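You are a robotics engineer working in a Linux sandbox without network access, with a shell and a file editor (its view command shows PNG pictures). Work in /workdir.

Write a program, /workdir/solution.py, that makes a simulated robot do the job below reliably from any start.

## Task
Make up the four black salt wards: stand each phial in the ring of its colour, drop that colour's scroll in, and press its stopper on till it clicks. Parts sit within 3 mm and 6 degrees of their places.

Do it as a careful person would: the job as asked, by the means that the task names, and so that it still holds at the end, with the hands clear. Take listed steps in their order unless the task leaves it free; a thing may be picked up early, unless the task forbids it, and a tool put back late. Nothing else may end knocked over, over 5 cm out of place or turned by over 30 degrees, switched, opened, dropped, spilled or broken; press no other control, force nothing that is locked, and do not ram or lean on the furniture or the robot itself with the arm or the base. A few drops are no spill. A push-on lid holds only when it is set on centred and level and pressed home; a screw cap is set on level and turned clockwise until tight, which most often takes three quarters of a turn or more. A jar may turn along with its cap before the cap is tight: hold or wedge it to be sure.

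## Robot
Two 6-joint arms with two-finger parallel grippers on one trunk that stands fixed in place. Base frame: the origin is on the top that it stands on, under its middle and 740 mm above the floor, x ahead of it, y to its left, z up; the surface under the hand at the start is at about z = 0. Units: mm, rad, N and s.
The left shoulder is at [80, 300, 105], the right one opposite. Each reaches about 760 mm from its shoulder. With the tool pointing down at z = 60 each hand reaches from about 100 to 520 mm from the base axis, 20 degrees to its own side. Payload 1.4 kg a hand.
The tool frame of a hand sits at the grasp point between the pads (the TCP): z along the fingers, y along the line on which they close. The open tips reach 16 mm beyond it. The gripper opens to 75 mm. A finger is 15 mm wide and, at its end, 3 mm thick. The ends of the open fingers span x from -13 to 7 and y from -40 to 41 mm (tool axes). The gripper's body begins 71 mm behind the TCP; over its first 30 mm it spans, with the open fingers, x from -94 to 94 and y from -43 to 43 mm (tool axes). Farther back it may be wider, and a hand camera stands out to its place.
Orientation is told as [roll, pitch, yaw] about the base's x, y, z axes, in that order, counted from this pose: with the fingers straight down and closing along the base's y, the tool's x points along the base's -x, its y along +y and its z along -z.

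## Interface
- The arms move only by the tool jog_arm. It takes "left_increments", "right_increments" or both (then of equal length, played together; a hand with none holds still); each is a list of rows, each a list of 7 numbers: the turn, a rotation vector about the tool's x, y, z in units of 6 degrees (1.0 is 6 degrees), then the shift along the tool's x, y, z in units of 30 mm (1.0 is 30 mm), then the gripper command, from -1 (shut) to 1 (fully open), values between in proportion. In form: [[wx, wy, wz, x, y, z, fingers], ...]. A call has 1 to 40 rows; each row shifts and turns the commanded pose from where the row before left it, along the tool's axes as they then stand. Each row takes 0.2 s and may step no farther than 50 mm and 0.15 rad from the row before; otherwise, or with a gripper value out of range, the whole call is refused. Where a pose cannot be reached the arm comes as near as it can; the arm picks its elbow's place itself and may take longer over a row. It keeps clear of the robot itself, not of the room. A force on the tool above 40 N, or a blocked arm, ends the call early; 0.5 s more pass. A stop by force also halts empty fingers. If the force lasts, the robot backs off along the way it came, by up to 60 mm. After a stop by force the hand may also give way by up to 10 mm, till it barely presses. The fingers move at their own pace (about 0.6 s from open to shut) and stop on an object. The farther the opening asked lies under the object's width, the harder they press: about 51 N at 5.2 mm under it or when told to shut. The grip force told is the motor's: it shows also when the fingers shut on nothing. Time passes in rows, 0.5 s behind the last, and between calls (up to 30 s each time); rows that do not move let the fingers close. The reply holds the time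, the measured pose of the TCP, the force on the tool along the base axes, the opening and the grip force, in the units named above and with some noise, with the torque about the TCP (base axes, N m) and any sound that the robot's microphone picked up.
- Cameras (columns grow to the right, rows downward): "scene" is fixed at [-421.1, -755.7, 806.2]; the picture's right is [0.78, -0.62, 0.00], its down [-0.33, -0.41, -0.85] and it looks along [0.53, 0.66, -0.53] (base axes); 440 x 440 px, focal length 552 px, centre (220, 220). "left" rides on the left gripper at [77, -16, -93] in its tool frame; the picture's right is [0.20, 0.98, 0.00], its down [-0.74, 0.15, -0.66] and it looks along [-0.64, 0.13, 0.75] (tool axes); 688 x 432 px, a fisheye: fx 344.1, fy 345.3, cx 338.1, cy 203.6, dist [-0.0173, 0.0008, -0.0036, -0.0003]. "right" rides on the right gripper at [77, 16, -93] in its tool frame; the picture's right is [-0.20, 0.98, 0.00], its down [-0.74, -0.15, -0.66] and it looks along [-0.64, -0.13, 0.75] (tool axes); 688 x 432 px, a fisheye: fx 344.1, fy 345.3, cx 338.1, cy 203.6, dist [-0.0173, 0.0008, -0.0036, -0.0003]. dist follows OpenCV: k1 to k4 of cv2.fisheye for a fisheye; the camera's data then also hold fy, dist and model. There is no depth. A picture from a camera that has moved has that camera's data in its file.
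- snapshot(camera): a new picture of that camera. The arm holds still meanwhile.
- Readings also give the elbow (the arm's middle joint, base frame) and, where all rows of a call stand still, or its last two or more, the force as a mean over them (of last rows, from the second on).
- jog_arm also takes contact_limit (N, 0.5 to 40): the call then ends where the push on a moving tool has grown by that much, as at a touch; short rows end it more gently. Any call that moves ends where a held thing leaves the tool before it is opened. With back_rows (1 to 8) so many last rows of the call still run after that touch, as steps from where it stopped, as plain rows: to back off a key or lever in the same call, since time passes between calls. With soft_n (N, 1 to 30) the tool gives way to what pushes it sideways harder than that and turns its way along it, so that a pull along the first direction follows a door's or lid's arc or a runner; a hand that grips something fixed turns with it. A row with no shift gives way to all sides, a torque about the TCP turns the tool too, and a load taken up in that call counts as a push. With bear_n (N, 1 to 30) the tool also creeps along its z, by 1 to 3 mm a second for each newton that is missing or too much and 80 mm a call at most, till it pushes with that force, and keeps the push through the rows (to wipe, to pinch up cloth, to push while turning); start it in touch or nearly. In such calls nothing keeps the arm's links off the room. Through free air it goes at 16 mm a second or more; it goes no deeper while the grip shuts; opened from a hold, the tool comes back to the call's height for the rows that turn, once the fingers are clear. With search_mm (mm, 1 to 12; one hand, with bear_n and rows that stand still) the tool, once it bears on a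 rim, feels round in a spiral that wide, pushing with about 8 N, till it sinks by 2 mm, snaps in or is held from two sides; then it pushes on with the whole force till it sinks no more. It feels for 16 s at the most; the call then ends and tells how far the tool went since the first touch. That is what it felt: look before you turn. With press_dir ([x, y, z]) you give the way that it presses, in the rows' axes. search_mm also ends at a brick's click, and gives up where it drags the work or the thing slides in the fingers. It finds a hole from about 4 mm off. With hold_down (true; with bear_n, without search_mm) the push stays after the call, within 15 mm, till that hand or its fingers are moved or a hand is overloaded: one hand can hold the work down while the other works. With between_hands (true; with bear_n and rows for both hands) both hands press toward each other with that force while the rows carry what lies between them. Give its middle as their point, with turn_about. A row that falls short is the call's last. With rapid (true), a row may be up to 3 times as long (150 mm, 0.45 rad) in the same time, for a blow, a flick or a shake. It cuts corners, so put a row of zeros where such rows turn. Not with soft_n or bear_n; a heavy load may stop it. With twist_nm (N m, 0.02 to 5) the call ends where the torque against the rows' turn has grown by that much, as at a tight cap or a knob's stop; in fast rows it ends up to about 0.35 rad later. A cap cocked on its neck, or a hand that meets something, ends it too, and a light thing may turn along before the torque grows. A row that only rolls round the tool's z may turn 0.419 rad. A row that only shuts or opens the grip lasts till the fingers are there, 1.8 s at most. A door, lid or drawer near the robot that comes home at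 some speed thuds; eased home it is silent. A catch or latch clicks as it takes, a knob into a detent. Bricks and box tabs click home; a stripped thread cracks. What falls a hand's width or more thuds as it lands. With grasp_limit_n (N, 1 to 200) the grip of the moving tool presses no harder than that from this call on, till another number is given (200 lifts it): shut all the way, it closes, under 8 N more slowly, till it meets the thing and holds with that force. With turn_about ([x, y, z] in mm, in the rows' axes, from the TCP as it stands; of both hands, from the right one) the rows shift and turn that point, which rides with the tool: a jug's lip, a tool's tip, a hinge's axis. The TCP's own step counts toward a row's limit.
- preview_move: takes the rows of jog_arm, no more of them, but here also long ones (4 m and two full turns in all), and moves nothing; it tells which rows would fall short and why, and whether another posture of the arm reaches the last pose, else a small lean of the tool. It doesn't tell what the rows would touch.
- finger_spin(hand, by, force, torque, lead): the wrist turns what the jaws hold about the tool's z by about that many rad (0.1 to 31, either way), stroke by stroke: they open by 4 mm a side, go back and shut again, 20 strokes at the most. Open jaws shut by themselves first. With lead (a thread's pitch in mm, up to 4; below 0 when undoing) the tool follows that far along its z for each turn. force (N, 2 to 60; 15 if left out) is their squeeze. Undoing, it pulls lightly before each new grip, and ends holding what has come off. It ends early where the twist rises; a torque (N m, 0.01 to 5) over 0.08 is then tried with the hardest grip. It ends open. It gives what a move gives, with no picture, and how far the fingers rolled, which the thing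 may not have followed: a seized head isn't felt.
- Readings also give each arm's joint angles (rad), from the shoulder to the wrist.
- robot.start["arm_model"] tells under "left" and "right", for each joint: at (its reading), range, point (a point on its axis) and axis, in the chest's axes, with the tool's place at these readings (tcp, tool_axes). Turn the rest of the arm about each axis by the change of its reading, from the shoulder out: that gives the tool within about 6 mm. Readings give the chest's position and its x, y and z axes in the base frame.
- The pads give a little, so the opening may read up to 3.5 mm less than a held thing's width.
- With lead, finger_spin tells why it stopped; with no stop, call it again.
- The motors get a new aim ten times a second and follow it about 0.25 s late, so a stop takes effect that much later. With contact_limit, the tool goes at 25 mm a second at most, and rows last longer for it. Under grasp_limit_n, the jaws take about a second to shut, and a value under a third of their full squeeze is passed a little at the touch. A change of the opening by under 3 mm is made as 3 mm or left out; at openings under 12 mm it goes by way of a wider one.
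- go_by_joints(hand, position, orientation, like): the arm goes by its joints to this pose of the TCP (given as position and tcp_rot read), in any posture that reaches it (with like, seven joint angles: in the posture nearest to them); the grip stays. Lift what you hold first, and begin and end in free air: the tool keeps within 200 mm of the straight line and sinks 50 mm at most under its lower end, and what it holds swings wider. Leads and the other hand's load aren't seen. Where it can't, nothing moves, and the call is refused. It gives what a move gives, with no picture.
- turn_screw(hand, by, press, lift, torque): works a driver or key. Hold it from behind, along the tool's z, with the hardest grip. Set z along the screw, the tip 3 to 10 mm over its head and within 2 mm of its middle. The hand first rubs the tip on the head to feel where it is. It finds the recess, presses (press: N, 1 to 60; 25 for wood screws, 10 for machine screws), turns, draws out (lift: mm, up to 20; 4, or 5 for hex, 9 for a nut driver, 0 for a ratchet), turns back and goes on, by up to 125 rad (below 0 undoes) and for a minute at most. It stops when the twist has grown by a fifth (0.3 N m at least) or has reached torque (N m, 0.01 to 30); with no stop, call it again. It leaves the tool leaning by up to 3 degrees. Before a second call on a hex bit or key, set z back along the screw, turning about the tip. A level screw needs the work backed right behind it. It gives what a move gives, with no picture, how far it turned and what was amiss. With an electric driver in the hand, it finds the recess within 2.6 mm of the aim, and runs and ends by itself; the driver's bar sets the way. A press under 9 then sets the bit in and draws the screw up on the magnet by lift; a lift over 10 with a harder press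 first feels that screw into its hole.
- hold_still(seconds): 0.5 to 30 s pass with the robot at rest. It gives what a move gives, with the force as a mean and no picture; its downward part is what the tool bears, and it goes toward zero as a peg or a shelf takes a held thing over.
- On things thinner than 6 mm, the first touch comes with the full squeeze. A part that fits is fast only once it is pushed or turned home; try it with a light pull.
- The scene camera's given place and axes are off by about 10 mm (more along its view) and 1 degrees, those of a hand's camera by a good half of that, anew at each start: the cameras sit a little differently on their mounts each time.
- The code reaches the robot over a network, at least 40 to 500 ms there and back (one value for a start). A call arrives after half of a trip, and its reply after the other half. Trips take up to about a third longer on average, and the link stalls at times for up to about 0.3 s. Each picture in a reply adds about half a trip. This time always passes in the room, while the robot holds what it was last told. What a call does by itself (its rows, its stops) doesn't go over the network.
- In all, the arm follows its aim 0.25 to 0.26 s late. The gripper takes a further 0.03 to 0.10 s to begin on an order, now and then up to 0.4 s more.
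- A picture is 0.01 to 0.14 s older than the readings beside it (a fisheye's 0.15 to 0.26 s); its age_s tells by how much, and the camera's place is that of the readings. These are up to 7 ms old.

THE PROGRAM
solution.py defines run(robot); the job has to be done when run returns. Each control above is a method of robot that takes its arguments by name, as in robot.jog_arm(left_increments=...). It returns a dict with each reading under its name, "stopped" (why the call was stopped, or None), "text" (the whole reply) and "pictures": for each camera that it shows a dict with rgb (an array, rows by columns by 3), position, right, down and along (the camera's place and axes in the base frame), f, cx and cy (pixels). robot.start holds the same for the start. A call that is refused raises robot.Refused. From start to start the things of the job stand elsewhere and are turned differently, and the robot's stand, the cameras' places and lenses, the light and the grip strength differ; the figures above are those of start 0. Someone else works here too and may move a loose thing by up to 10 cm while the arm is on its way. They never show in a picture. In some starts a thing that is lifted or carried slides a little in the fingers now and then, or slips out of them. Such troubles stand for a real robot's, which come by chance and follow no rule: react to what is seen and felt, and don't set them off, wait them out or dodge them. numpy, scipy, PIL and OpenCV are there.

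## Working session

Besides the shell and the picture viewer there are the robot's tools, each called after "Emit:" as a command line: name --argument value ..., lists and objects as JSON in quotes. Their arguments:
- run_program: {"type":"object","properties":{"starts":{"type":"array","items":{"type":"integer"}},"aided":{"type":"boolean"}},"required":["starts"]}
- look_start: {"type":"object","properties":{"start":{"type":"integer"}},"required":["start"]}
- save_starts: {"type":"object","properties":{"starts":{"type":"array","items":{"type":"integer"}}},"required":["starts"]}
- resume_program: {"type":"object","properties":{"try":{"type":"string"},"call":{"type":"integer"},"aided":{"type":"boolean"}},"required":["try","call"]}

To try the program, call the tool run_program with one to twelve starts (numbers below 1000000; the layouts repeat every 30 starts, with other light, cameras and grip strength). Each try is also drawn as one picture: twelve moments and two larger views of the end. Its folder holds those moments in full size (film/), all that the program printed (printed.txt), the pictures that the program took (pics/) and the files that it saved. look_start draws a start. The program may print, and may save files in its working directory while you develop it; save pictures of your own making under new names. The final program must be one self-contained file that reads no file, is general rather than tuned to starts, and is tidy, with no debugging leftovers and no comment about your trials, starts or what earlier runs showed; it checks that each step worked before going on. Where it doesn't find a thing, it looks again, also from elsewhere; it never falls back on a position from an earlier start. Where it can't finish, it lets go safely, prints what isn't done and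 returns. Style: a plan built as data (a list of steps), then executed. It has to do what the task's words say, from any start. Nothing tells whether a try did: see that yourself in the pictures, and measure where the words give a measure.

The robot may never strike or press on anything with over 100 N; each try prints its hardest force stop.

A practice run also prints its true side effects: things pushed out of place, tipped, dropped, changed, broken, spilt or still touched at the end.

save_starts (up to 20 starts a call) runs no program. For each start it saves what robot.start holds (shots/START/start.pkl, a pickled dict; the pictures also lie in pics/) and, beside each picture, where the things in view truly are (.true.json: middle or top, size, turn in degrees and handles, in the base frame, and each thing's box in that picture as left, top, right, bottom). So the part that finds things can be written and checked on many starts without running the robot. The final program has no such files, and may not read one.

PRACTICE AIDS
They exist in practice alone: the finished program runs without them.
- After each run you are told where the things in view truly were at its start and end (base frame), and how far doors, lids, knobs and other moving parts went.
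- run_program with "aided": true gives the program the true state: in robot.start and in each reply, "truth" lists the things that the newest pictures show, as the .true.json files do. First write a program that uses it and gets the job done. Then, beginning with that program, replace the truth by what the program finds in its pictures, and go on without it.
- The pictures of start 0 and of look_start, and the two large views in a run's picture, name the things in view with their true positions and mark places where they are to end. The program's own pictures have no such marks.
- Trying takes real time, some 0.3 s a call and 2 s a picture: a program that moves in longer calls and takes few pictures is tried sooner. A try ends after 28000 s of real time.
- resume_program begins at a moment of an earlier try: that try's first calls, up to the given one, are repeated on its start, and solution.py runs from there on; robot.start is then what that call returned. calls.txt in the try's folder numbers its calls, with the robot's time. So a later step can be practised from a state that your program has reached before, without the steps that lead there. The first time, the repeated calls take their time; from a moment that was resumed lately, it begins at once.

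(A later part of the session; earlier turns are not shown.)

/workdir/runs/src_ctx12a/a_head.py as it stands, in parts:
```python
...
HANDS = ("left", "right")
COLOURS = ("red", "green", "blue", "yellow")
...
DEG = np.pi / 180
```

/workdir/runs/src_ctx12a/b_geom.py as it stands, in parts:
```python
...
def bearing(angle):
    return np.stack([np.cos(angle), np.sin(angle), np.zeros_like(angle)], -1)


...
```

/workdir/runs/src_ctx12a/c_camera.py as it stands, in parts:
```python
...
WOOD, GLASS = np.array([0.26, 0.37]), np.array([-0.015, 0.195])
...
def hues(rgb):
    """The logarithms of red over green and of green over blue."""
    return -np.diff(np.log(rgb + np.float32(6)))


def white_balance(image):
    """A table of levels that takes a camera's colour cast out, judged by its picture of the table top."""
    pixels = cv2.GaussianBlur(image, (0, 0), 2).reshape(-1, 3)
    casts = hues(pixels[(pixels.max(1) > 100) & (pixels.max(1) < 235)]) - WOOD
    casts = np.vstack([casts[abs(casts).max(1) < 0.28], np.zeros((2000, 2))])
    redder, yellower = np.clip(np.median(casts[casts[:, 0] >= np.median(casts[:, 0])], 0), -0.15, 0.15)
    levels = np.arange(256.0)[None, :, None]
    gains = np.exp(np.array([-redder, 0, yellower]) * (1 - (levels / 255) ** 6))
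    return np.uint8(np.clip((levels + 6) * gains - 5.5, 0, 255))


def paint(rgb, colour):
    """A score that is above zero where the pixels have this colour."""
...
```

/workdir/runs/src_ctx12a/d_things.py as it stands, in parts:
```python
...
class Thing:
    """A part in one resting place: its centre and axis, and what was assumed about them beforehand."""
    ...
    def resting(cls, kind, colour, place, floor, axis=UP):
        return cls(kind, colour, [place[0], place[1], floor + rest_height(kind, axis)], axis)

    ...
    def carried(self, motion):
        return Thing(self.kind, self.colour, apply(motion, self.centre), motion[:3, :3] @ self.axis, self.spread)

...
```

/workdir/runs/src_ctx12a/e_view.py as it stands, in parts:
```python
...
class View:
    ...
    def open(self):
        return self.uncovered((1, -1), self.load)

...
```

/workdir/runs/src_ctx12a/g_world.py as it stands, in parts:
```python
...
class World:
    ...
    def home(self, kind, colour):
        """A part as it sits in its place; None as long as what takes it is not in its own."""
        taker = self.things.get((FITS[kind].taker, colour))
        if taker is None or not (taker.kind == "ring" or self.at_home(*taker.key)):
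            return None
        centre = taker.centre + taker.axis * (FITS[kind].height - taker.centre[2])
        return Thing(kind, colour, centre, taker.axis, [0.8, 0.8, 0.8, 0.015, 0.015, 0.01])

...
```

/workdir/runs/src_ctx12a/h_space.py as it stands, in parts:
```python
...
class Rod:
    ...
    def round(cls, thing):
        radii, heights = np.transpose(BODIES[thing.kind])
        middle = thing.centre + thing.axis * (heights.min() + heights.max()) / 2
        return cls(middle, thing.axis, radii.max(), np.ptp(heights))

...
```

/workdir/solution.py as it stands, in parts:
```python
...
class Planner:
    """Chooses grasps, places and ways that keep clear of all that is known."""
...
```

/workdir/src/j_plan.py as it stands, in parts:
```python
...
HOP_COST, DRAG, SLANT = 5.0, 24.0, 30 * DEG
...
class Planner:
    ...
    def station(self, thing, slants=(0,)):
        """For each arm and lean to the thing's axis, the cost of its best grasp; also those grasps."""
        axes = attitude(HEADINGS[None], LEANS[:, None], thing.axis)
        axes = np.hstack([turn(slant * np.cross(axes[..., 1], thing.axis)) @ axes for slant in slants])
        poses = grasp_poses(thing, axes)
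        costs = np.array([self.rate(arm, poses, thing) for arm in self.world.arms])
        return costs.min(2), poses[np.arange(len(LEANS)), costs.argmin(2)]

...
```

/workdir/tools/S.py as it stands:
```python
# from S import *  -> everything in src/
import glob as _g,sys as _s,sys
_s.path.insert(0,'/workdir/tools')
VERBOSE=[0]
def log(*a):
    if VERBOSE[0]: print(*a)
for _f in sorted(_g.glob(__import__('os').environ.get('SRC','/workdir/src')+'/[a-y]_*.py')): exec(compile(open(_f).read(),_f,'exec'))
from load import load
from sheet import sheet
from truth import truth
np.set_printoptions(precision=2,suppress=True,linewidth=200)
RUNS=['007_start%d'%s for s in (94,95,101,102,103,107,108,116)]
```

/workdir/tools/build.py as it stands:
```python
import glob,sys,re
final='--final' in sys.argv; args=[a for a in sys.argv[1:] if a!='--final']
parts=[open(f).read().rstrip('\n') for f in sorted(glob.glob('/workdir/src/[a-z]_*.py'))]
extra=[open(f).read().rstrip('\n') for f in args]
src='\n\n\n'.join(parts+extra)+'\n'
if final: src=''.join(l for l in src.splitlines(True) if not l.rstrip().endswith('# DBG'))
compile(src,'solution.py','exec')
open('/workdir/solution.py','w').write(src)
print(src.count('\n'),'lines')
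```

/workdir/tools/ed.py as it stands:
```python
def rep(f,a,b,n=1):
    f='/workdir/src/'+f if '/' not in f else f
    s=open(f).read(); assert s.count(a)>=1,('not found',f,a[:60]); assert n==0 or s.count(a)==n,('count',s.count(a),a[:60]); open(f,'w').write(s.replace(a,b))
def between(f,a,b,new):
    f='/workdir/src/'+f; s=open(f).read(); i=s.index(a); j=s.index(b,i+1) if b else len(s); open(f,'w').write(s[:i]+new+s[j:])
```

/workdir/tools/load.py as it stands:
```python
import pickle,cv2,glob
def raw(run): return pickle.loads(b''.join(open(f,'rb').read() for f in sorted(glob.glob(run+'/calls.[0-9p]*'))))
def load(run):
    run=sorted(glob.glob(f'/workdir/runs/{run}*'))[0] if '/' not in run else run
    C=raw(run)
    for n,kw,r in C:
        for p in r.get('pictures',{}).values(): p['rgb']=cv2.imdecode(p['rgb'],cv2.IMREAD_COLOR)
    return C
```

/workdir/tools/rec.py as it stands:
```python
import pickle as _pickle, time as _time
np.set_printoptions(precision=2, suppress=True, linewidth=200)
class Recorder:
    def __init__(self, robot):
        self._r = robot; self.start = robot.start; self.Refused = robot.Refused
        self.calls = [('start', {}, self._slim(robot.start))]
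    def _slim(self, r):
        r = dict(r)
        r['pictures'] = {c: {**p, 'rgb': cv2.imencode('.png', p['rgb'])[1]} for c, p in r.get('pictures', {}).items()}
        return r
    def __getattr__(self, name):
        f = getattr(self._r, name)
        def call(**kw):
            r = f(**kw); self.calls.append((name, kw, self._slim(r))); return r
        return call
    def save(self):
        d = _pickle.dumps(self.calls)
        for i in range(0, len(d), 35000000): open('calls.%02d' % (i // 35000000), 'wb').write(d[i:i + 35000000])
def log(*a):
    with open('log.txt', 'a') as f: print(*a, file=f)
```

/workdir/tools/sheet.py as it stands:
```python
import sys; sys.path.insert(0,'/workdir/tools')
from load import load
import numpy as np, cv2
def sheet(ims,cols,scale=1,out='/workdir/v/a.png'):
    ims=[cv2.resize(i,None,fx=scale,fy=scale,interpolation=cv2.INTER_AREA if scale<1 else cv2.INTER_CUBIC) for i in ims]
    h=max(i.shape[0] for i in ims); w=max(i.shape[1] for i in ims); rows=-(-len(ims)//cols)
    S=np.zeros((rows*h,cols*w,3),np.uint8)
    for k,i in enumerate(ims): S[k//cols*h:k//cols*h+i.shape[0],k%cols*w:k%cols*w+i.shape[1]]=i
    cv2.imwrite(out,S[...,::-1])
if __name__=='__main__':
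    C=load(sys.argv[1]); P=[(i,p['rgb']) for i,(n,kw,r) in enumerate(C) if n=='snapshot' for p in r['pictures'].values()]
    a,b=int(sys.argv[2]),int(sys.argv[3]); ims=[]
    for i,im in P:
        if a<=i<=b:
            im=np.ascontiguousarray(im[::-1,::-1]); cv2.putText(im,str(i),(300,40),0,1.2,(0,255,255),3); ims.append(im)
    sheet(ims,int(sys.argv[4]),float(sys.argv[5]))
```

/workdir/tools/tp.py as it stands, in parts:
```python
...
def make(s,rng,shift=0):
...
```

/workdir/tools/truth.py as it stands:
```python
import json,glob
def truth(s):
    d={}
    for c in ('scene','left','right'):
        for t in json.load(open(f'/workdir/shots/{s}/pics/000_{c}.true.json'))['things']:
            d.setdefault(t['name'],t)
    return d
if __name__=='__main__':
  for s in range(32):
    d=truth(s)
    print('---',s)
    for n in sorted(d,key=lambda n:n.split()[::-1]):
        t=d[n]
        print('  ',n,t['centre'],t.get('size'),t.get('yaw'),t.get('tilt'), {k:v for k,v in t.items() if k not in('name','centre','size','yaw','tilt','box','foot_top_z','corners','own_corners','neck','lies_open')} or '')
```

View /workdir/v/a.png

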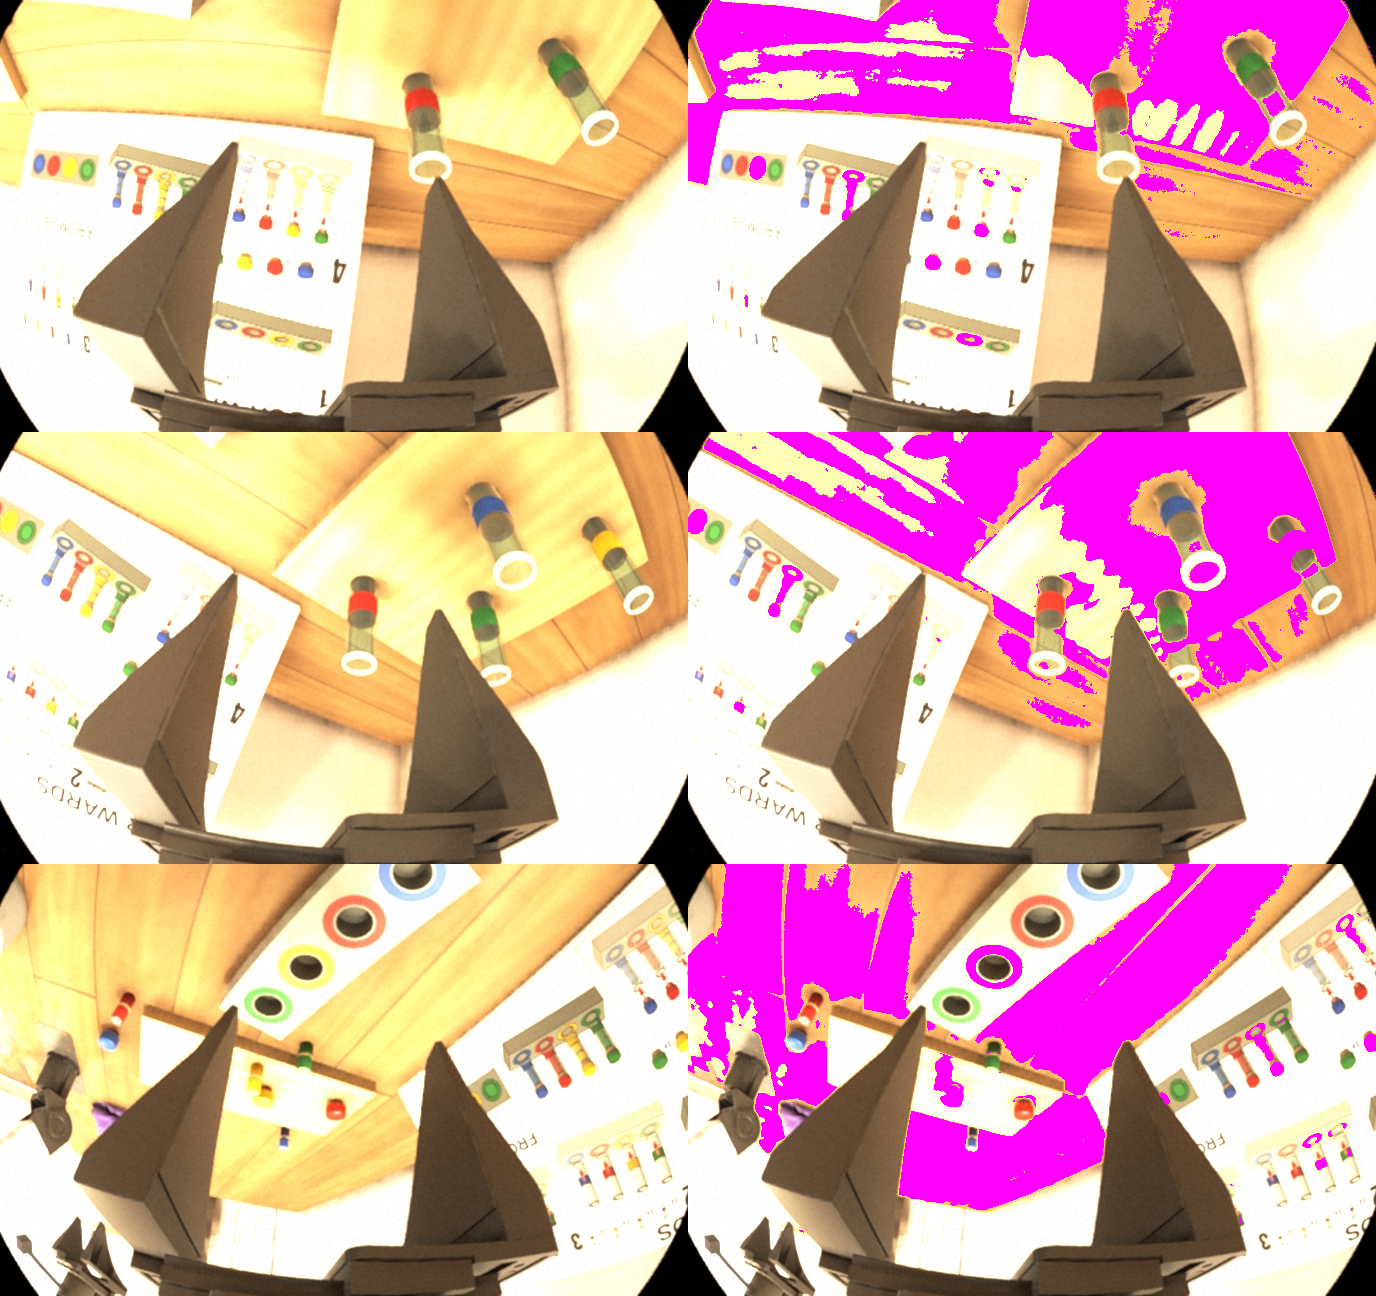

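```bash
cd /workdir && ls shots | wc -l; grep -n "balance" src/*.py; cd tools && cat > t51.py <<'E'
from S import *
import pickle,os
O=[]
for s in sorted(map(int,os.listdir('../shots'))):
    try: st=pickle.load(open(f'../shots/{s}/start.pkl','rb'))
    except Exception: continue
    for h in HANDS:
        im=st['pictures'][h]['rgb']; L=white_balance(im); b=cv2.LUT(im,L); sc=paint(cv2.GaussianBlur(b,(0,0),.7),'yellow')
        px=cv2.GaussianBlur(im,(0,0),2).reshape(-1,3); c=hues(px[(px.max(1)>100)&(px.max(1)<235)])-WOOD; c=c[abs(c).max(1)<.28]
        O.append(((sc>0).mean(),s,h,np.percentile(sc,[80,90,97]).round(2),L[0,100],len(c),np.median(c,0).round(2),np.median(im.max(-1))))
O.sort(key=lambda o:-o[0])
for o in O[:16]+O[len(O)//2:len(O)//2+3]: print('%.3f'%o[0],*o[1:])
E
python3 t51.py
```

```text
161
src/c_camera.py:13:def white_balance(image):
src/e_view.py:44:        self.image, self.lens, self.arm = cv2.LUT(picture["rgb"], arm.balance), Lens(picture), arm
src/f_model.py:22:        self.balance = white_balance(start["pictures"][hand]["rgb"])
0.318 2002 left [0.08 0.13 0.16] [107 100  85] 67441 [-0.1  -0.22] 254.0
0.011 2001 right [-0.24 -0.2  -0.17] [108 100  89] 130930 [-0.1  -0.12] 194.0
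0.011 2065 right [-0.29 -0.27 -0.26] [ 89 100 110] 209432 [0.08 0.07] 188.0
0.011 6 right [-0.24 -0.2  -0.17] [105 100  97] 162603 [-0.06 -0.06] 193.0
0.011 21 right [-0.26 -0.24 -0.21] [105 100 100] 165677 [-0.07 -0.02] 186.0
0.011 2091 right [-0.28 -0.26 -0.23] [101 100 101] 181601 [-0.03 -0.03] 166.0
0.011 2061 right [-0.26 -0.22 -0.18] [ 99 100 102] 149134 [-0.01  0.  ] 213.0
0.011 36 right [-0.27 -0.25 -0.24] [ 94 100 105] 181866 [0.04 0.02] 188.0
0.011 2005 right [-0.28 -0.27 -0.26] [ 92 100 115] 192466 [0.07 0.11] 176.0
0.011 2016 right [-0.27 -0.26 -0.24] [ 97 100 102] 207163 [-0.   -0.01] 170.0
0.011 2076 right [-0.26 -0.24 -0.21] [ 98 100 103] 187948 [-0.    0.01] 194.0
0.010 2046 right [-0.28 -0.26 -0.25] [ 96 100 108] 197194 [0.01 0.04] 172.0
0.010 2035 right [-0.26 -0.23 -0.21] [107 100  98] 176819 [-0.08 -0.04] 164.0
0.010 2095 right [-0.28 -0.27 -0.25] [ 90 100 112] 221485 [0.08 0.08] 152.0
0.010 1 right [-0.25 -0.22 -0.19] [ 99 100 104] 151257 [-0.02  0.02] 217.0
0.010 2106 right [-0.25 -0.2  -0.16] [ 99 100 104] 143596 [-0.01  0.01] 211.0
0.004 2095 left [-0.25 -0.24 -0.21] [100 100 104] 195746 [-0.05 -0.  ] 185.0
0.004 2036 left [-0.26 -0.24 -0.22] [ 96 100 108] 185470 [-0.03  0.03] 201.0
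0.004 2044 right [-0.28 -0.26 -0.25] [ 94 100 105] 189030 [0.04 0.02] 165.0
```

```bash
cd /workdir/tools && cat > t52.py <<'E'
from S import *
import pickle,os
rows=[]
for s,h in ((2002,'left'),(2001,'right')):
    im=pickle.load(open(f'../shots/{s}/start.pkl','rb'))['pictures'][h]['rgb']
    px=cv2.GaussianBlur(im,(0,0),2); c=hues(px)-WOOD; m=(px.max(-1)>100)&(px.max(-1)<235)&(abs(c).max(-1)<.28)
    o=im.copy(); o[m]=(255,0,255); rows.append(np.hstack([im,o]))
os.system('rm -f ../v/a.png'); cv2.imwrite('../v/a.png',cv2.resize(np.vstack(rows)[...,::-1],None,fx=.7,fy=.7,interpolation=cv2.INTER_AREA))
E
python3 t52.py; sed -n 1,140p ../src/f_model.py
```

```text
# ---------------------------------------------------------------- where an arm truly is

class ArmModel:
    """An arm's readings, and the errors that lie between them and the true pose of its tool."""

    # Rows: joint offsets, sag per N m, play, and shift and turn of the base and of the tool (mm and degrees).
    UNITS = np.where((np.arange(5)[:, None] > 2) & (np.arange(6) < 3), 1, DEG)
    USUAL = UNITS * [[0, 0.3, 0, 0.3, 0, 0], [0, 0, 0, 0.6, 0.3, 0], [-0.15, 0, 0, 0, 0, 0],
                     [1, 0, 1, 0, -0.9, 0], [0, 0.3, 0, 0, 0, 0]]
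    DOUBT = UNITS * [[1, 1, 1.5, 4, 2.5, 2.5], [0.01, 0.15, 0.2, 0.5, 0.5, 0.1], [0.07, 0.04, 0.04, 0.08, 0.08, 0.08],
                     [1.5, 1.5, 2, 0.3, 0.6, 0.1], [0.6, 0.6, 0.6, 0.4, 0.4, 0.4]]
    SLACK = np.array([0.08, 0.05, 0.05, 0.08, 0.1, 0.1]) * DEG

    def __init__(self, hand, start):
        self.hand = hand
        self.chain = Chain(start["arm_model"][hand], np.array(start["chest position"]))
        self.errors = self.USUAL
        self.ready = self.chain.inverse(frame(attitude(0, 0), self.chain.base + [338, 0, 120])[None])[0]
        self.ready_torques, self.ready_tcp = self.chain.gravity(self.ready), self.chain.forward(self.ready)[0][:3, 3]
        self.q, self.ways, self.load = self.chain.home, np.zeros(6), None
        self.note(start)
        self.balance = white_balance(start["pictures"][hand]["rgb"])
        self.told_mount = self.mount = np.linalg.inv(self.reading) @ self.camera_reading(start["pictures"][hand])

    @staticmethod
    def camera_reading(picture):
        axes = np.column_stack([picture["right"], picture["down"], picture["along"]])
        return frame(turn(rotvec(axes)), picture["position"])

    def note(self, reply):
        """Take in the readings of a reply."""
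        axes = Rotation.from_euler("xyz", reply[f"{self.hand}_tcp_rot"]).as_matrix() * [-1, 1, -1]
        self.reading = frame(axes, reply[f"{self.hand}_position"])
        self.width = reply[f"{self.hand}_gripper_width"]
        self.force = np.linalg.norm(reply[f"{self.hand}_contact_force"])
        self.reply = reply  # DBG
        q = self.chain.inverse(self.reading[None])[0]
        q = q if np.isfinite(q).all() else np.array(reply[f"{self.hand}_joint angles"])[self.chain.used]
        self.q, self.ways = q, np.clip(self.ways + (q - self.q) / (0.15 * DEG), -1, 1)

    def footing(self, errors):
        """The true pose of the arm's base, given that the tool's position reads about right in the ready pose."""
        offset, sag, _, base, _ = errors
        tilt, tcp = turn(base[3:]), self.chain.forward(self.ready + offset + sag * self.ready_torques)[0][:3, 3]
        return frame(tilt, base[:3] + self.ready_tcp - tilt @ tcp)

    def true_tool(self, q, ways, slack=0, errors=None, torques=None):
        offset, sag, play, _, tool = errors = self.errors if errors is None else errors
        torques = self.chain.gravity(q) if torques is None else torques
        poses = self.chain.forward(q + offset + sag * torques + play * ways + slack)[0]
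        return self.footing(errors) @ poses @ frame(turn(tool[3:]), tool[:3])

    def joints_for(self, poses, ways=0, slack=0):
        """The joint readings at which the tool truly has these poses; NaN beyond the reach."""
        offset, sag, play, _, tool = self.errors
        flange = np.linalg.inv(frame(turn(tool[3:]), tool[:3]))
        q = self.chain.inverse(np.linalg.inv(self.footing(self.errors)) @ poses @ flange)
        q = q - offset - play * ways - slack
        return q - sag * self.chain.gravity(q - sag * self.chain.gravity(q))

    def shadows(self, lens, width, sides, load):
        """The outlines of the fingers, their rail and their load in this hand's pictures."""
        bodies = [(FINGER_BULK + [0, width / 2, 0]) * [1, side, 1] for side in sides]
        bodies += [np.array(list(itertools.product((-94, 0), (-45, 45), (-63, -75))))]
        bodies += [load.silhouette(self.mount[:3, 3])] if load else []
        camera = np.linalg.inv(self.mount)
        return [cv2.convexHull(np.float32(lens.project(apply(camera, body))))[:, 0] for body in bodies]

    def find_fingers(self, views):
        """Correct the camera's mount, so that the open fingers fall where these pictures show them."""
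        image, lens = np.mean([np.float32(view.image) for view in views], 0), views[0].lens
        image *= 170 / np.median(image.max(-1))
        pieces = subdivide(FINGER_OUTLINE, [24, 6, 2, 14, 14]) + [0, views[0].width / 2, 0]
        pieces = np.stack([pieces, pieces * [1, -1, 1]])

        def mount(change):
            return frame(turn(change[3:]) @ self.told_mount[:3, :3], self.told_mount[:3, 3] + change[:3])

        def seen(change, points=pieces[:, :, 0].reshape(-1, 3)):
            return lens.project(apply(np.linalg.inv(mount(change)), points))

        normal = np.vstack([normals(ends, ends[:, 0].mean(0)) for ends in seen(np.zeros(6), pieces)])
        shifts = np.array(list(itertools.product(np.arange(-20, 21, 2.0), repeat=3)))
        trials = seen(np.zeros(6), pieces[:, :, 0].reshape(-1, 3) - shifts[:, None])
        level = np.log(cv2.GaussianBlur(image.max(-1), (0, 0), 2) + 6)
        contrast = np.clip(sample(level, trials + 4 * normal) - sample(level, trials - 4 * normal), -0.5, 0.7)
        change = np.r_[shifts[contrast.mean(1).argmax()], 0, 0, 0]
        doubt = np.array([6, 6, 6, 0.4 * DEG, 0.4 * DEG, 0.4 * DEG])
        for span in (7, 3, 2):
            ends, found = edges(image, seen(change), normal, "dark", span)
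            change = least_squares(lambda c: np.r_[((seen(c) - ends) * normal).sum(1)[found] / 0.5, c / doubt],
                                   change, loss="soft_l1", x_scale=doubt).x
        if (abs(((seen(change) - ends) * normal).sum(1))[found] < 0.6).sum() > 0.4 * len(found):
            self.mount = mount(change)


def adjust(arms, sightings, rounds=2, tolerance=4.0):
    """Fit the arms' errors, each picture's slack and the parts' poses to all sightings at once."""
    if not sightings:
        return
    views = list(dict.fromkeys(s.view for s in sightings))
    things = list(dict.fromkeys(s.thing for s in sightings))
    in_view = np.array([views.index(s.view) for s in sightings])
    of_thing = np.array([things.index(s.thing) for s in sightings])
    of_arm = np.array([arms.index(view.arm) for view in views])
    states, weights = np.array([s.state for s in sightings]), np.array([s.weight for s in sightings])
    q, ways = np.array([view.q for view in views]), np.array([view.ways for view in views])
    torques = np.array([view.arm.chain.gravity(view.q) for view in views])

    def cameras(errors, slack):
        poses = np.empty((len(views), 4, 4))
        for number, arm in enumerate(arms):
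            own = of_arm == number
            tools = arm.true_tool(q[own], ways[own], slack[own], errors[number].reshape(5, 6), torques[own])
            poses[own] = tools @ arm.mount
        return poses

    def misfits(errors, slack, parts):
        poses, part = cameras(errors, slack)[in_view], parts[of_thing]
        local = np.stack([part[:, :3] - poses[:, :3, 3], unit(part[:, 3:])], 1) @ poses[:, :3, :3]
        return np.einsum("nij,nj->ni", weights, local.reshape(-1, 6) - states)

    blocks = [np.array([arm.errors.ravel() for arm in arms]), np.array([view.slack for view in views]),
              np.array([thing.state for thing in things])]
    starts = np.cumsum([0] + [block.size for block in blocks])
    expected = np.r_[np.tile(ArmModel.USUAL.ravel(), len(arms)), np.zeros(blocks[1].size),
                     np.ravel([thing.expected for thing in things])]
    prior = np.r_[np.tile(ArmModel.DOUBT.ravel(), len(arms)), np.tile(ArmModel.SLACK, len(views)),
                  np.ravel([thing.spread for thing in things])] ** -2
    columns = np.hstack([start + owner[:, None] * block.shape[1] + np.arange(block.shape[1])
                         for start, owner, block in zip(starts, (of_arm[in_view], in_view, of_thing), blocks)])
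    for _ in range(rounds):
        misfit = misfits(*blocks)
        slopes = np.stack([misfits(*blocks[:k], block + 1e-5 * nudge, *blocks[k + 1:]) - misfit
                           for k, block in enumerate(blocks) for nudge in np.eye(block.shape[1])], -1) * 1e5
        trust = 1 / np.sqrt(1 + (misfit ** 2).sum(1, keepdims=True) / tolerance ** 2)
        jacobian = sparse.csr_matrix(((slopes * trust[..., None]).ravel(), np.repeat(columns, 5, 0).ravel(),
                                      np.arange(misfit.size + 1) * columns.shape[1]), (misfit.size, starts[3]))
        pull = jacobian.T @ (misfit * trust).ravel() + prior * (np.concatenate(blocks, None) - expected)
        step = np.linalg.solve((jacobian.T @ jacobian).toarray() + np.diag(prior), pull)
```

View /workdir/v/a.png

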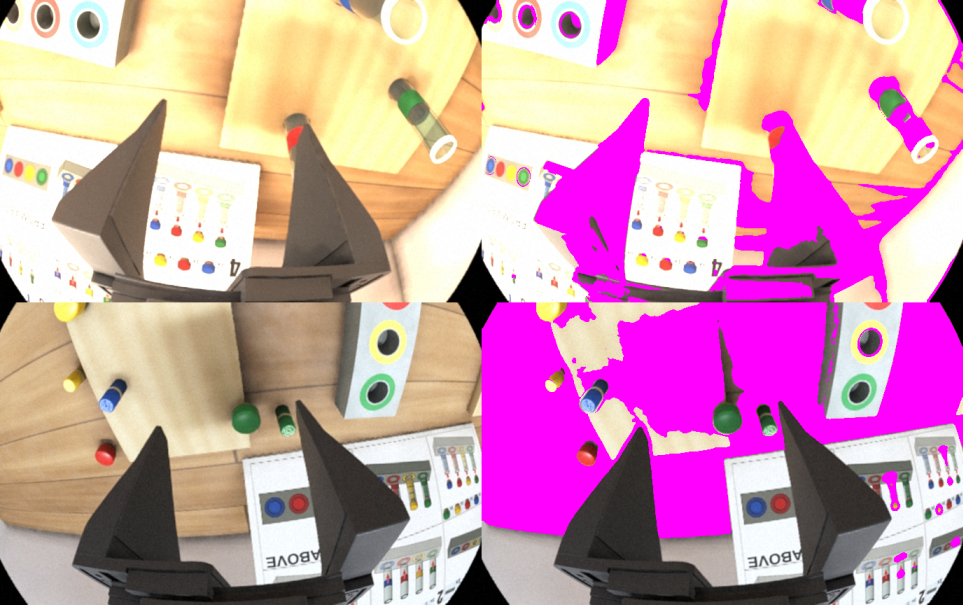

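```bash
cd /workdir/tools && cat > t53.py <<'E'
from S import *
import pickle,os
def wb(image,lo,hi=235):
    pixels = cv2.GaussianBlur(image, (0, 0), 2).reshape(-1, 3); b=pixels.max(1)
    casts = hues(pixels[(b > (lo if lo>1 else lo*np.median(b))) & (b < hi)]) - WOOD
    casts = np.vstack([casts[abs(casts).max(1) < 0.28], np.zeros((2000, 2))])
    return np.clip(np.median(casts[casts[:, 0] >= np.median(casts[:, 0])], 0), -0.15, 0.15)
O=[]
for s in sorted(map(int,os.listdir('../shots'))):
    try: st=pickle.load(open(f'../shots/{s}/start.pkl','rb'))
    except Exception: continue
    for h in HANDS:
        im=st['pictures'][h]['rgb']; f=np.vstack([im[280:330,170:200].reshape(-1,3),im[280:330,450:480].reshape(-1,3)]).mean(0)
        O.append((s,h,np.median(im.max(-1)),wb(im,100),wb(im,.62),wb(im,.7),wb(im,.7,245),-np.diff(np.log(f)),f.round()))
O.sort(key=lambda o:-abs(o[3]-o[5]).max())
for o in O[:12]: print(*o[:3],*[x.round(3) for x in o[3:]])
O.sort(key=lambda o:-o[2]); print()
for o in O[:8]: print(*o[:3],*[x.round(3) for x in o[3:]])
for k in (3,4,5,6):
    d=np.array([o[k]-o[7] for o in O]); print(k,np.median(d,0).round(3),d.std(0).round(3),abs(d-np.median(d,0)).max(0).round(3))
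E
python3 t53.py
```

```text
2002 left 254.0 [-0.06 -0.15] [0.06 0.03] [0.07 0.04] [0.07 0.05] [0.16 0.16] [111.  95.  81.]
2053 right 180.0 [0.05 0.08] [0.05 0.07] [0.04 0.07] [0.03 0.06] [0.31 0.35] [73. 53. 38.]
2091 left 173.0 [0.04 0.04] [0.04 0.04] [0.04 0.04] [0.03 0.04] [0.16 0.19] [55. 47. 39.]
2117 left 130.0 [-0.01 -0.01] [0. 0.] [0. 0.] [0. 0.] [0.1  0.13] [45. 41. 36.]
2075 left 219.0 [0.07 0.05] [0.07 0.05] [0.07 0.06] [0.07 0.05] [0.16 0.12] [69. 59. 52.]
2116 left 209.0 [0.02 0.05] [0.02 0.05] [0.03 0.05] [0.01 0.04] [0.14 0.15] [71. 62. 53.]
2103 left 206.0 [0.01 0.02] [0.01 0.03] [0.01 0.03] [0. 0.] [0.18 0.17] [68. 57. 48.]
12 right 222.0 [0.04 0.06] [0.04 0.06] [0.04 0.06] [0.01 0.04] [0.16 0.22] [110.  94.  75.]
8 left 191.0 [-0.01  0.05] [-0.01  0.05] [-0.01  0.06] [-0.01  0.04] [0.18 0.26] [55. 46. 36.]
25 left 202.0 [0.07 0.06] [0.07 0.06] [0.07 0.06] [0.05 0.04] [0.26 0.23] [71. 55. 44.]
2065 left 225.0 [0.01 0.06] [0.01 0.06] [0.01 0.07] [0.01 0.06] [0.11 0.15] [76. 68. 59.]
2076 left 132.0 [0.07 0.07] [0.07 0.08] [0.07 0.08] [0.07 0.08] [0.21 0.23] [42. 34. 27.]

2002 left 254.0 [-0.06 -0.15] [0.06 0.03] [0.07 0.04] [0.07 0.05] [0.16 0.16] [111.  95.  81.]
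14 left 228.0 [0.04 0.07] [0.04 0.08] [0.04 0.08] [0.04 0.07] [0.18 0.22] [64. 53. 43.]
2069 right 226.0 [0.08 0.08] [0.08 0.08] [0.07 0.08] [0.07 0.08] [0.26 0.26] [80. 61. 47.]
2065 left 225.0 [0.01 0.06] [0.01 0.06] [0.01 0.07] [0.01 0.06] [0.11 0.15] [76. 68. 59.]
2043 left 225.0 [0.05 0.05] [0.05 0.05] [0.05 0.06] [0.05 0.05] [0.21 0.19] [72. 58. 48.]
12 right 222.0 [0.04 0.06] [0.04 0.06] [0.04 0.06] [0.01 0.04] [0.16 0.22] [110.  94.  75.]
2075 left 219.0 [0.07 0.05] [0.07 0.05] [0.07 0.06] [0.07 0.05] [0.16 0.12] [69. 59. 52.]
1 right 217.0 [0.01 0.04] [0.01 0.04] [0.01 0.04] [0.   0.04] [0.19 0.22] [114.  94.  76.]
3 [-0.16 -0.16] [0.04 0.05] [0.15 0.16]
4 [-0.16 -0.16] [0.04 0.05] [0.15 0.16]
5 [-0.16 -0.15] [0.04 0.05] [0.15 0.17]
6 [-0.17 -0.16] [0.04 0.05] [0.15 0.16]
```

```bash
cd /workdir/tools && python3 - <<'E'
from ed import *
rep('c_camera.py','''    casts = hues(pixels[(pixels.max(1) > 100) & (pixels.max(1) < 235)]) - WOOD
''','''    brightness = pixels.max(1)
    casts = hues(pixels[(brightness > 0.65 * np.median(brightness)) & (brightness < 235)]) - WOOD
''')
E
python3 t12.py 038_start2002; python3 mk.py 038_start2002 yellow 14 15 22
```

```text
038_start2002 90.6s 116 misfit [ 1.48  3.04 17.71] gauge [-0.68 -0.51 -0.91]
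   blue ring 0.45 [0. 0. 0.] n 5 tilt 1 None
   red ring 0.61 [0. 0. 0.] n 4 tilt 0 None
   yellow ring 0.68 [0. 0. 0.] n 8 tilt 0 None
```

View /workdir/v/a.png

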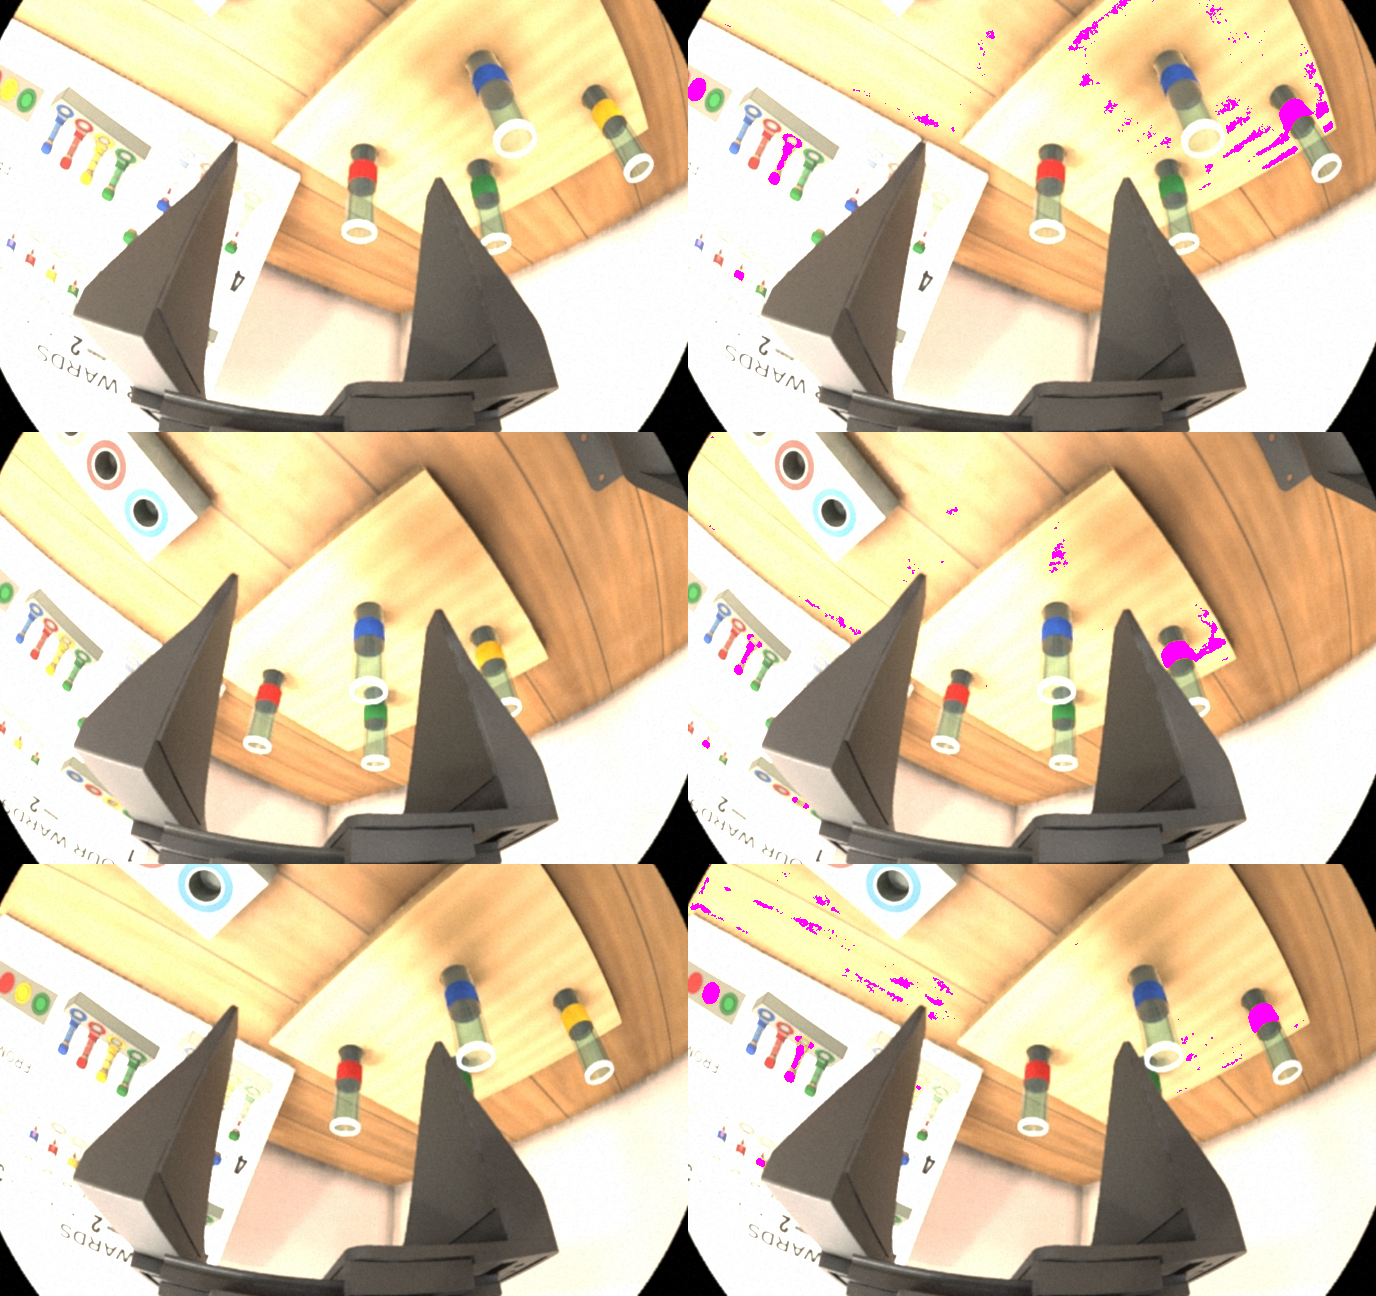

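```bash
cd /workdir/tools && grep -n "blue stopper" ../runs/038_start2065/log.txt | tail -5; cat ../src/h_space.py | head -80; cat > t54.py <<'E'
from tp import *
J=make(25,np.random.default_rng(0)); W=J.world;P=J.planner
for k in ('phial','scroll'):
    for c in COLOURS: W.things[k,c]=W.home(k,c)
a=J.arms[1]
for r in (78,82,86,92):
  for sl in (16,20,24,27,30):
    t=W.things['stopper','blue']=Thing.resting('stopper','blue',a.chain.base+r*bearing(21*DEG),0)
    c,g=P.station(t,(sl*DEG,-sl*DEG)); i=np.unravel_index(c.argmin(),c.shape)
    print(r,sl,c.min().round(1),np.isfinite(c).sum(),t.carried(np.linalg.inv(g[i])).state.round(2))
E
python3 t54.py
```

```text
981:   hop blue stopper left lean -180 cost inf direct inf to [435.6  65.2 116.1   0.    0.    1. ]
982:  SETBACK no grasp brings the blue stopper to its place
996:   found blue stopper 0.84 [ 138.38 -268.17   14.      0.      0.      1.  ]
997:   hop blue stopper left lean -180 cost inf direct inf to [435.6  65.2 116.1   0.    0.    1. ]
998:  SETBACK no grasp brings the blue stopper to its place
# ---------------------------------------------------------------- free space

@dataclass
class Box:
    pose: np.ndarray
    size: np.ndarray
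    colour = None

    def distance(self, points):
        beyond = abs((points - self.pose[:3, 3]) @ self.pose[:3, :3]) - self.size / 2
        return np.linalg.norm(np.maximum(beyond, 0), axis=-1) + np.minimum(beyond.max(-1), 0)

    def footprint(self, points):
        """The level distance from the box, below zero over it."""
        return Box(self.pose, self.size + 1e4 * UP).distance(points)

    def hides(self, thing, eye):
        beside = self.footprint(thing.centre) > 0 and thing.floor < self.size[2] - 5
        return beside and self.distance(np.linspace(eye, thing.centre * [1, 1, 0], 60)).min() < 5

    def silhouette(self, _):
        corners = np.array([[1, 1, 1], [1, -1, 1], [-1, -1, 1], [-1, 1, 1], [1, 1, 1]]) * self.size / 2
        return subdivide(apply(self.pose, corners), [30] * 4)[:, 0]


@dataclass
class Rod:
    centre: np.ndarray
    axis: np.ndarray
    radius: float
    length: float

    @classmethod
    def round(cls, thing):
        radii, heights = np.transpose(BODIES[thing.kind])
        middle = thing.centre + thing.axis * (heights.min() + heights.max()) / 2
        return cls(middle, thing.axis, radii.max(), np.ptp(heights))

    def distance(self, points):
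        offset = points - self.centre
        along = offset @ self.axis
        out = np.sqrt(np.maximum((offset ** 2).sum(-1) - along ** 2, 0)) - self.radius
        over = abs(along) - self.length / 2
        return np.hypot(np.maximum(out, 0), np.maximum(over, 0)) + np.minimum(np.maximum(out, over), 0)

    def balls(self):
        reach = max(self.length / 2 - 0.6 * self.radius, 0)
        heights = np.linspace(-reach, reach, int(2 * reach / self.radius) + 2)
        return np.array([[*(self.centre + height * self.axis), self.radius] for height in heights])


TRUNK, PEDESTAL = Rod(400 * UP, UP, 55, 800), Rod(58 * UP, UP, 66, 136)
LINK = 50


def hand_balls(width):
    """Balls (x, y, z, radius) that fill the gripper and its camera, in the tool frame."""
    balls = []
    for z, radius in ((14.6, 1.5), (10.5, 2), (5.5, 2.4), (-0.5, 2.9), (-8, 3.6), (-17, 5), (-29, 7.5), (-44, 11)):
        near, far = 6.3 - radius, -5.4 - 0.9 * (15.6 - z) + 1.3 * radius
        for x in np.linspace(near, far, int((near - far) / max(2 * radius, 6)) + 2):
            balls += [[x, side * (width / 2 + radius), z, radius] for side in (1, -1)]
    reach = max(30, width / 2 + 12)
    balls += [[x, y, -57, 17] for x in (-80, -56, -32, -8) for y in (-reach, 0, reach)]
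    motor = [[-44, 0, -95, 36], [-44, 0, -135, 40]]
    camera = [[10, 0, -130, 14], [38, 0, -122, 14], [80, 12, -98, 21], [80, -12, -98, 21]]
    return np.array(balls + motor + camera)


def arm_balls(arm, q, width, load=None, as_read=False):
    """The middles and radii of balls that fill an arm and its load, truly or as read, for an array of joint angles."""
    balls = hand_balls(width) if load is None else np.vstack([hand_balls(width), Rod.round(load).balls()])
    tool, joints, _ = arm.chain.forward(q)
    links = [joints[:, k] + share * (joints[:, k + 1] - joints[:, k]) for k in (1, 2) for share in (0.25, 0.5, 0.75, 1)]
    links = np.stack(links + [joints[:, 4], joints[:, 5]], 1)
    hand = apply(tool if as_read else arm.true_tool(q, 0), balls[:, :3])
    return np.hstack([hand, links]), np.r_[balls[:, 3], np.full(links.shape[1], LINK)]


def mosaic(views, height):
78 16 inf 0 [ 0.   -0.14  9.52 -0.    0.28  0.96]
78 20 inf 0 [ 0.   -0.17  9.53 -0.    0.34  0.94]
78 24 inf 0 [ 0.   -0.2   9.54 -0.    0.41  0.91]
78 27 inf 0 [ 0.   -0.23  9.55 -0.    0.45  0.89]
78 30 27.5 1 [-2.79 -3.22 14.83  0.43  0.5  -0.75]
82 16 inf 0 [ 0.   -0.14  9.52 -0.    0.28  0.96]
82 20 inf 0 [ 0.   -0.17  9.53 -0.    0.34  0.94]
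82 24 inf 0 [ 0.   -0.2   9.54 -0.    0.41  0.91]
82 27 inf 0 [ 0.   -0.23  9.55 -0.    0.45  0.89]
82 30 23.6 3 [-1.31  2.91 14.88  0.22 -0.5  -0.84]
86 16 inf 0 [ 0.   -0.14  9.52 -0.    0.28  0.96]
86 20 20.2 1 [-1.   -1.07 12.76  0.32  0.34 -0.88]
86 24 20.9 1 [-1.36  1.78 13.75  0.31 -0.41 -0.86]
86 27 20.7 4 [-1.15 -2.26 14.29  0.23  0.45 -0.86]
86 30 20.1 11 [ 0.4   2.63 14.53 -0.08 -0.5  -0.86]
92 16 15.6 7 [-0.   -0.14 10.48  0.    0.28 -0.96]
92 20 15.1 8 [-1.   -1.07 12.76  0.32  0.34 -0.88]
92 24 14.8 11 [-0.97 -1.67 13.62  0.24  0.41 -0.88]
92 27 13.6 15 [-1.15 -2.26 14.29  0.23  0.45 -0.86]
92 30 13.6 18 [-0.83 -2.76 14.72  0.15  0.5  -0.85]
```

```bash
cd /workdir && cat > tools/slant.py <<'E'
_station=Planner.station; _first=Planner.first_hop
def _st(self,thing,slants=(0,)):
    c,g=_station(self,thing,slants)
    if thing is getattr(self,'dep',None) and thing.kind=='stopper' and thing.upright and len(slants)==1 and not any(k==thing.key for _,k,_ in self.tried): c=c+np.inf
    return c,g
def _fh(self,thing,goal):
    self.dep=thing; h=_first(self,thing,goal); log('   SLANT',round(h.grasp[2,1],2),thing.carried(np.linalg.inv(h.grasp)).state.round(1)); return h
Planner.station=_st; Planner.first_hop=_fh
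E
python3 tools/build.py tools/rec.py tools/slant.py && cp solution.py runs/sol040.py && tail -12 solution.py && python3 -c "import ast;ast.parse(open('solution.py').read())"; df -h /workdir | tail -1
```

```text
2229 lines
def log(*a):
    with open('log.txt', 'a') as f: print(*a, file=f)


_station=Planner.station; _first=Planner.first_hop
def _st(self,thing,slants=(0,)):
    c,g=_station(self,thing,slants)
    if thing is getattr(self,'dep',None) and thing.kind=='stopper' and thing.upright and len(slants)==1 and not any(k==thing.key for _,k,_ in self.tried): c=c+np.inf
    return c,g
def _fh(self,thing,goal):
    self.dep=thing; h=_first(self,thing,goal); log('   SLANT',round(h.grasp[2,1],2),thing.carried(np.linalg.inv(h.grasp)).state.round(1)); return h
Planner.station=_st; Planner.first_hop=_fh
/dev/vda        252G  7.0G   75G   9% /
```

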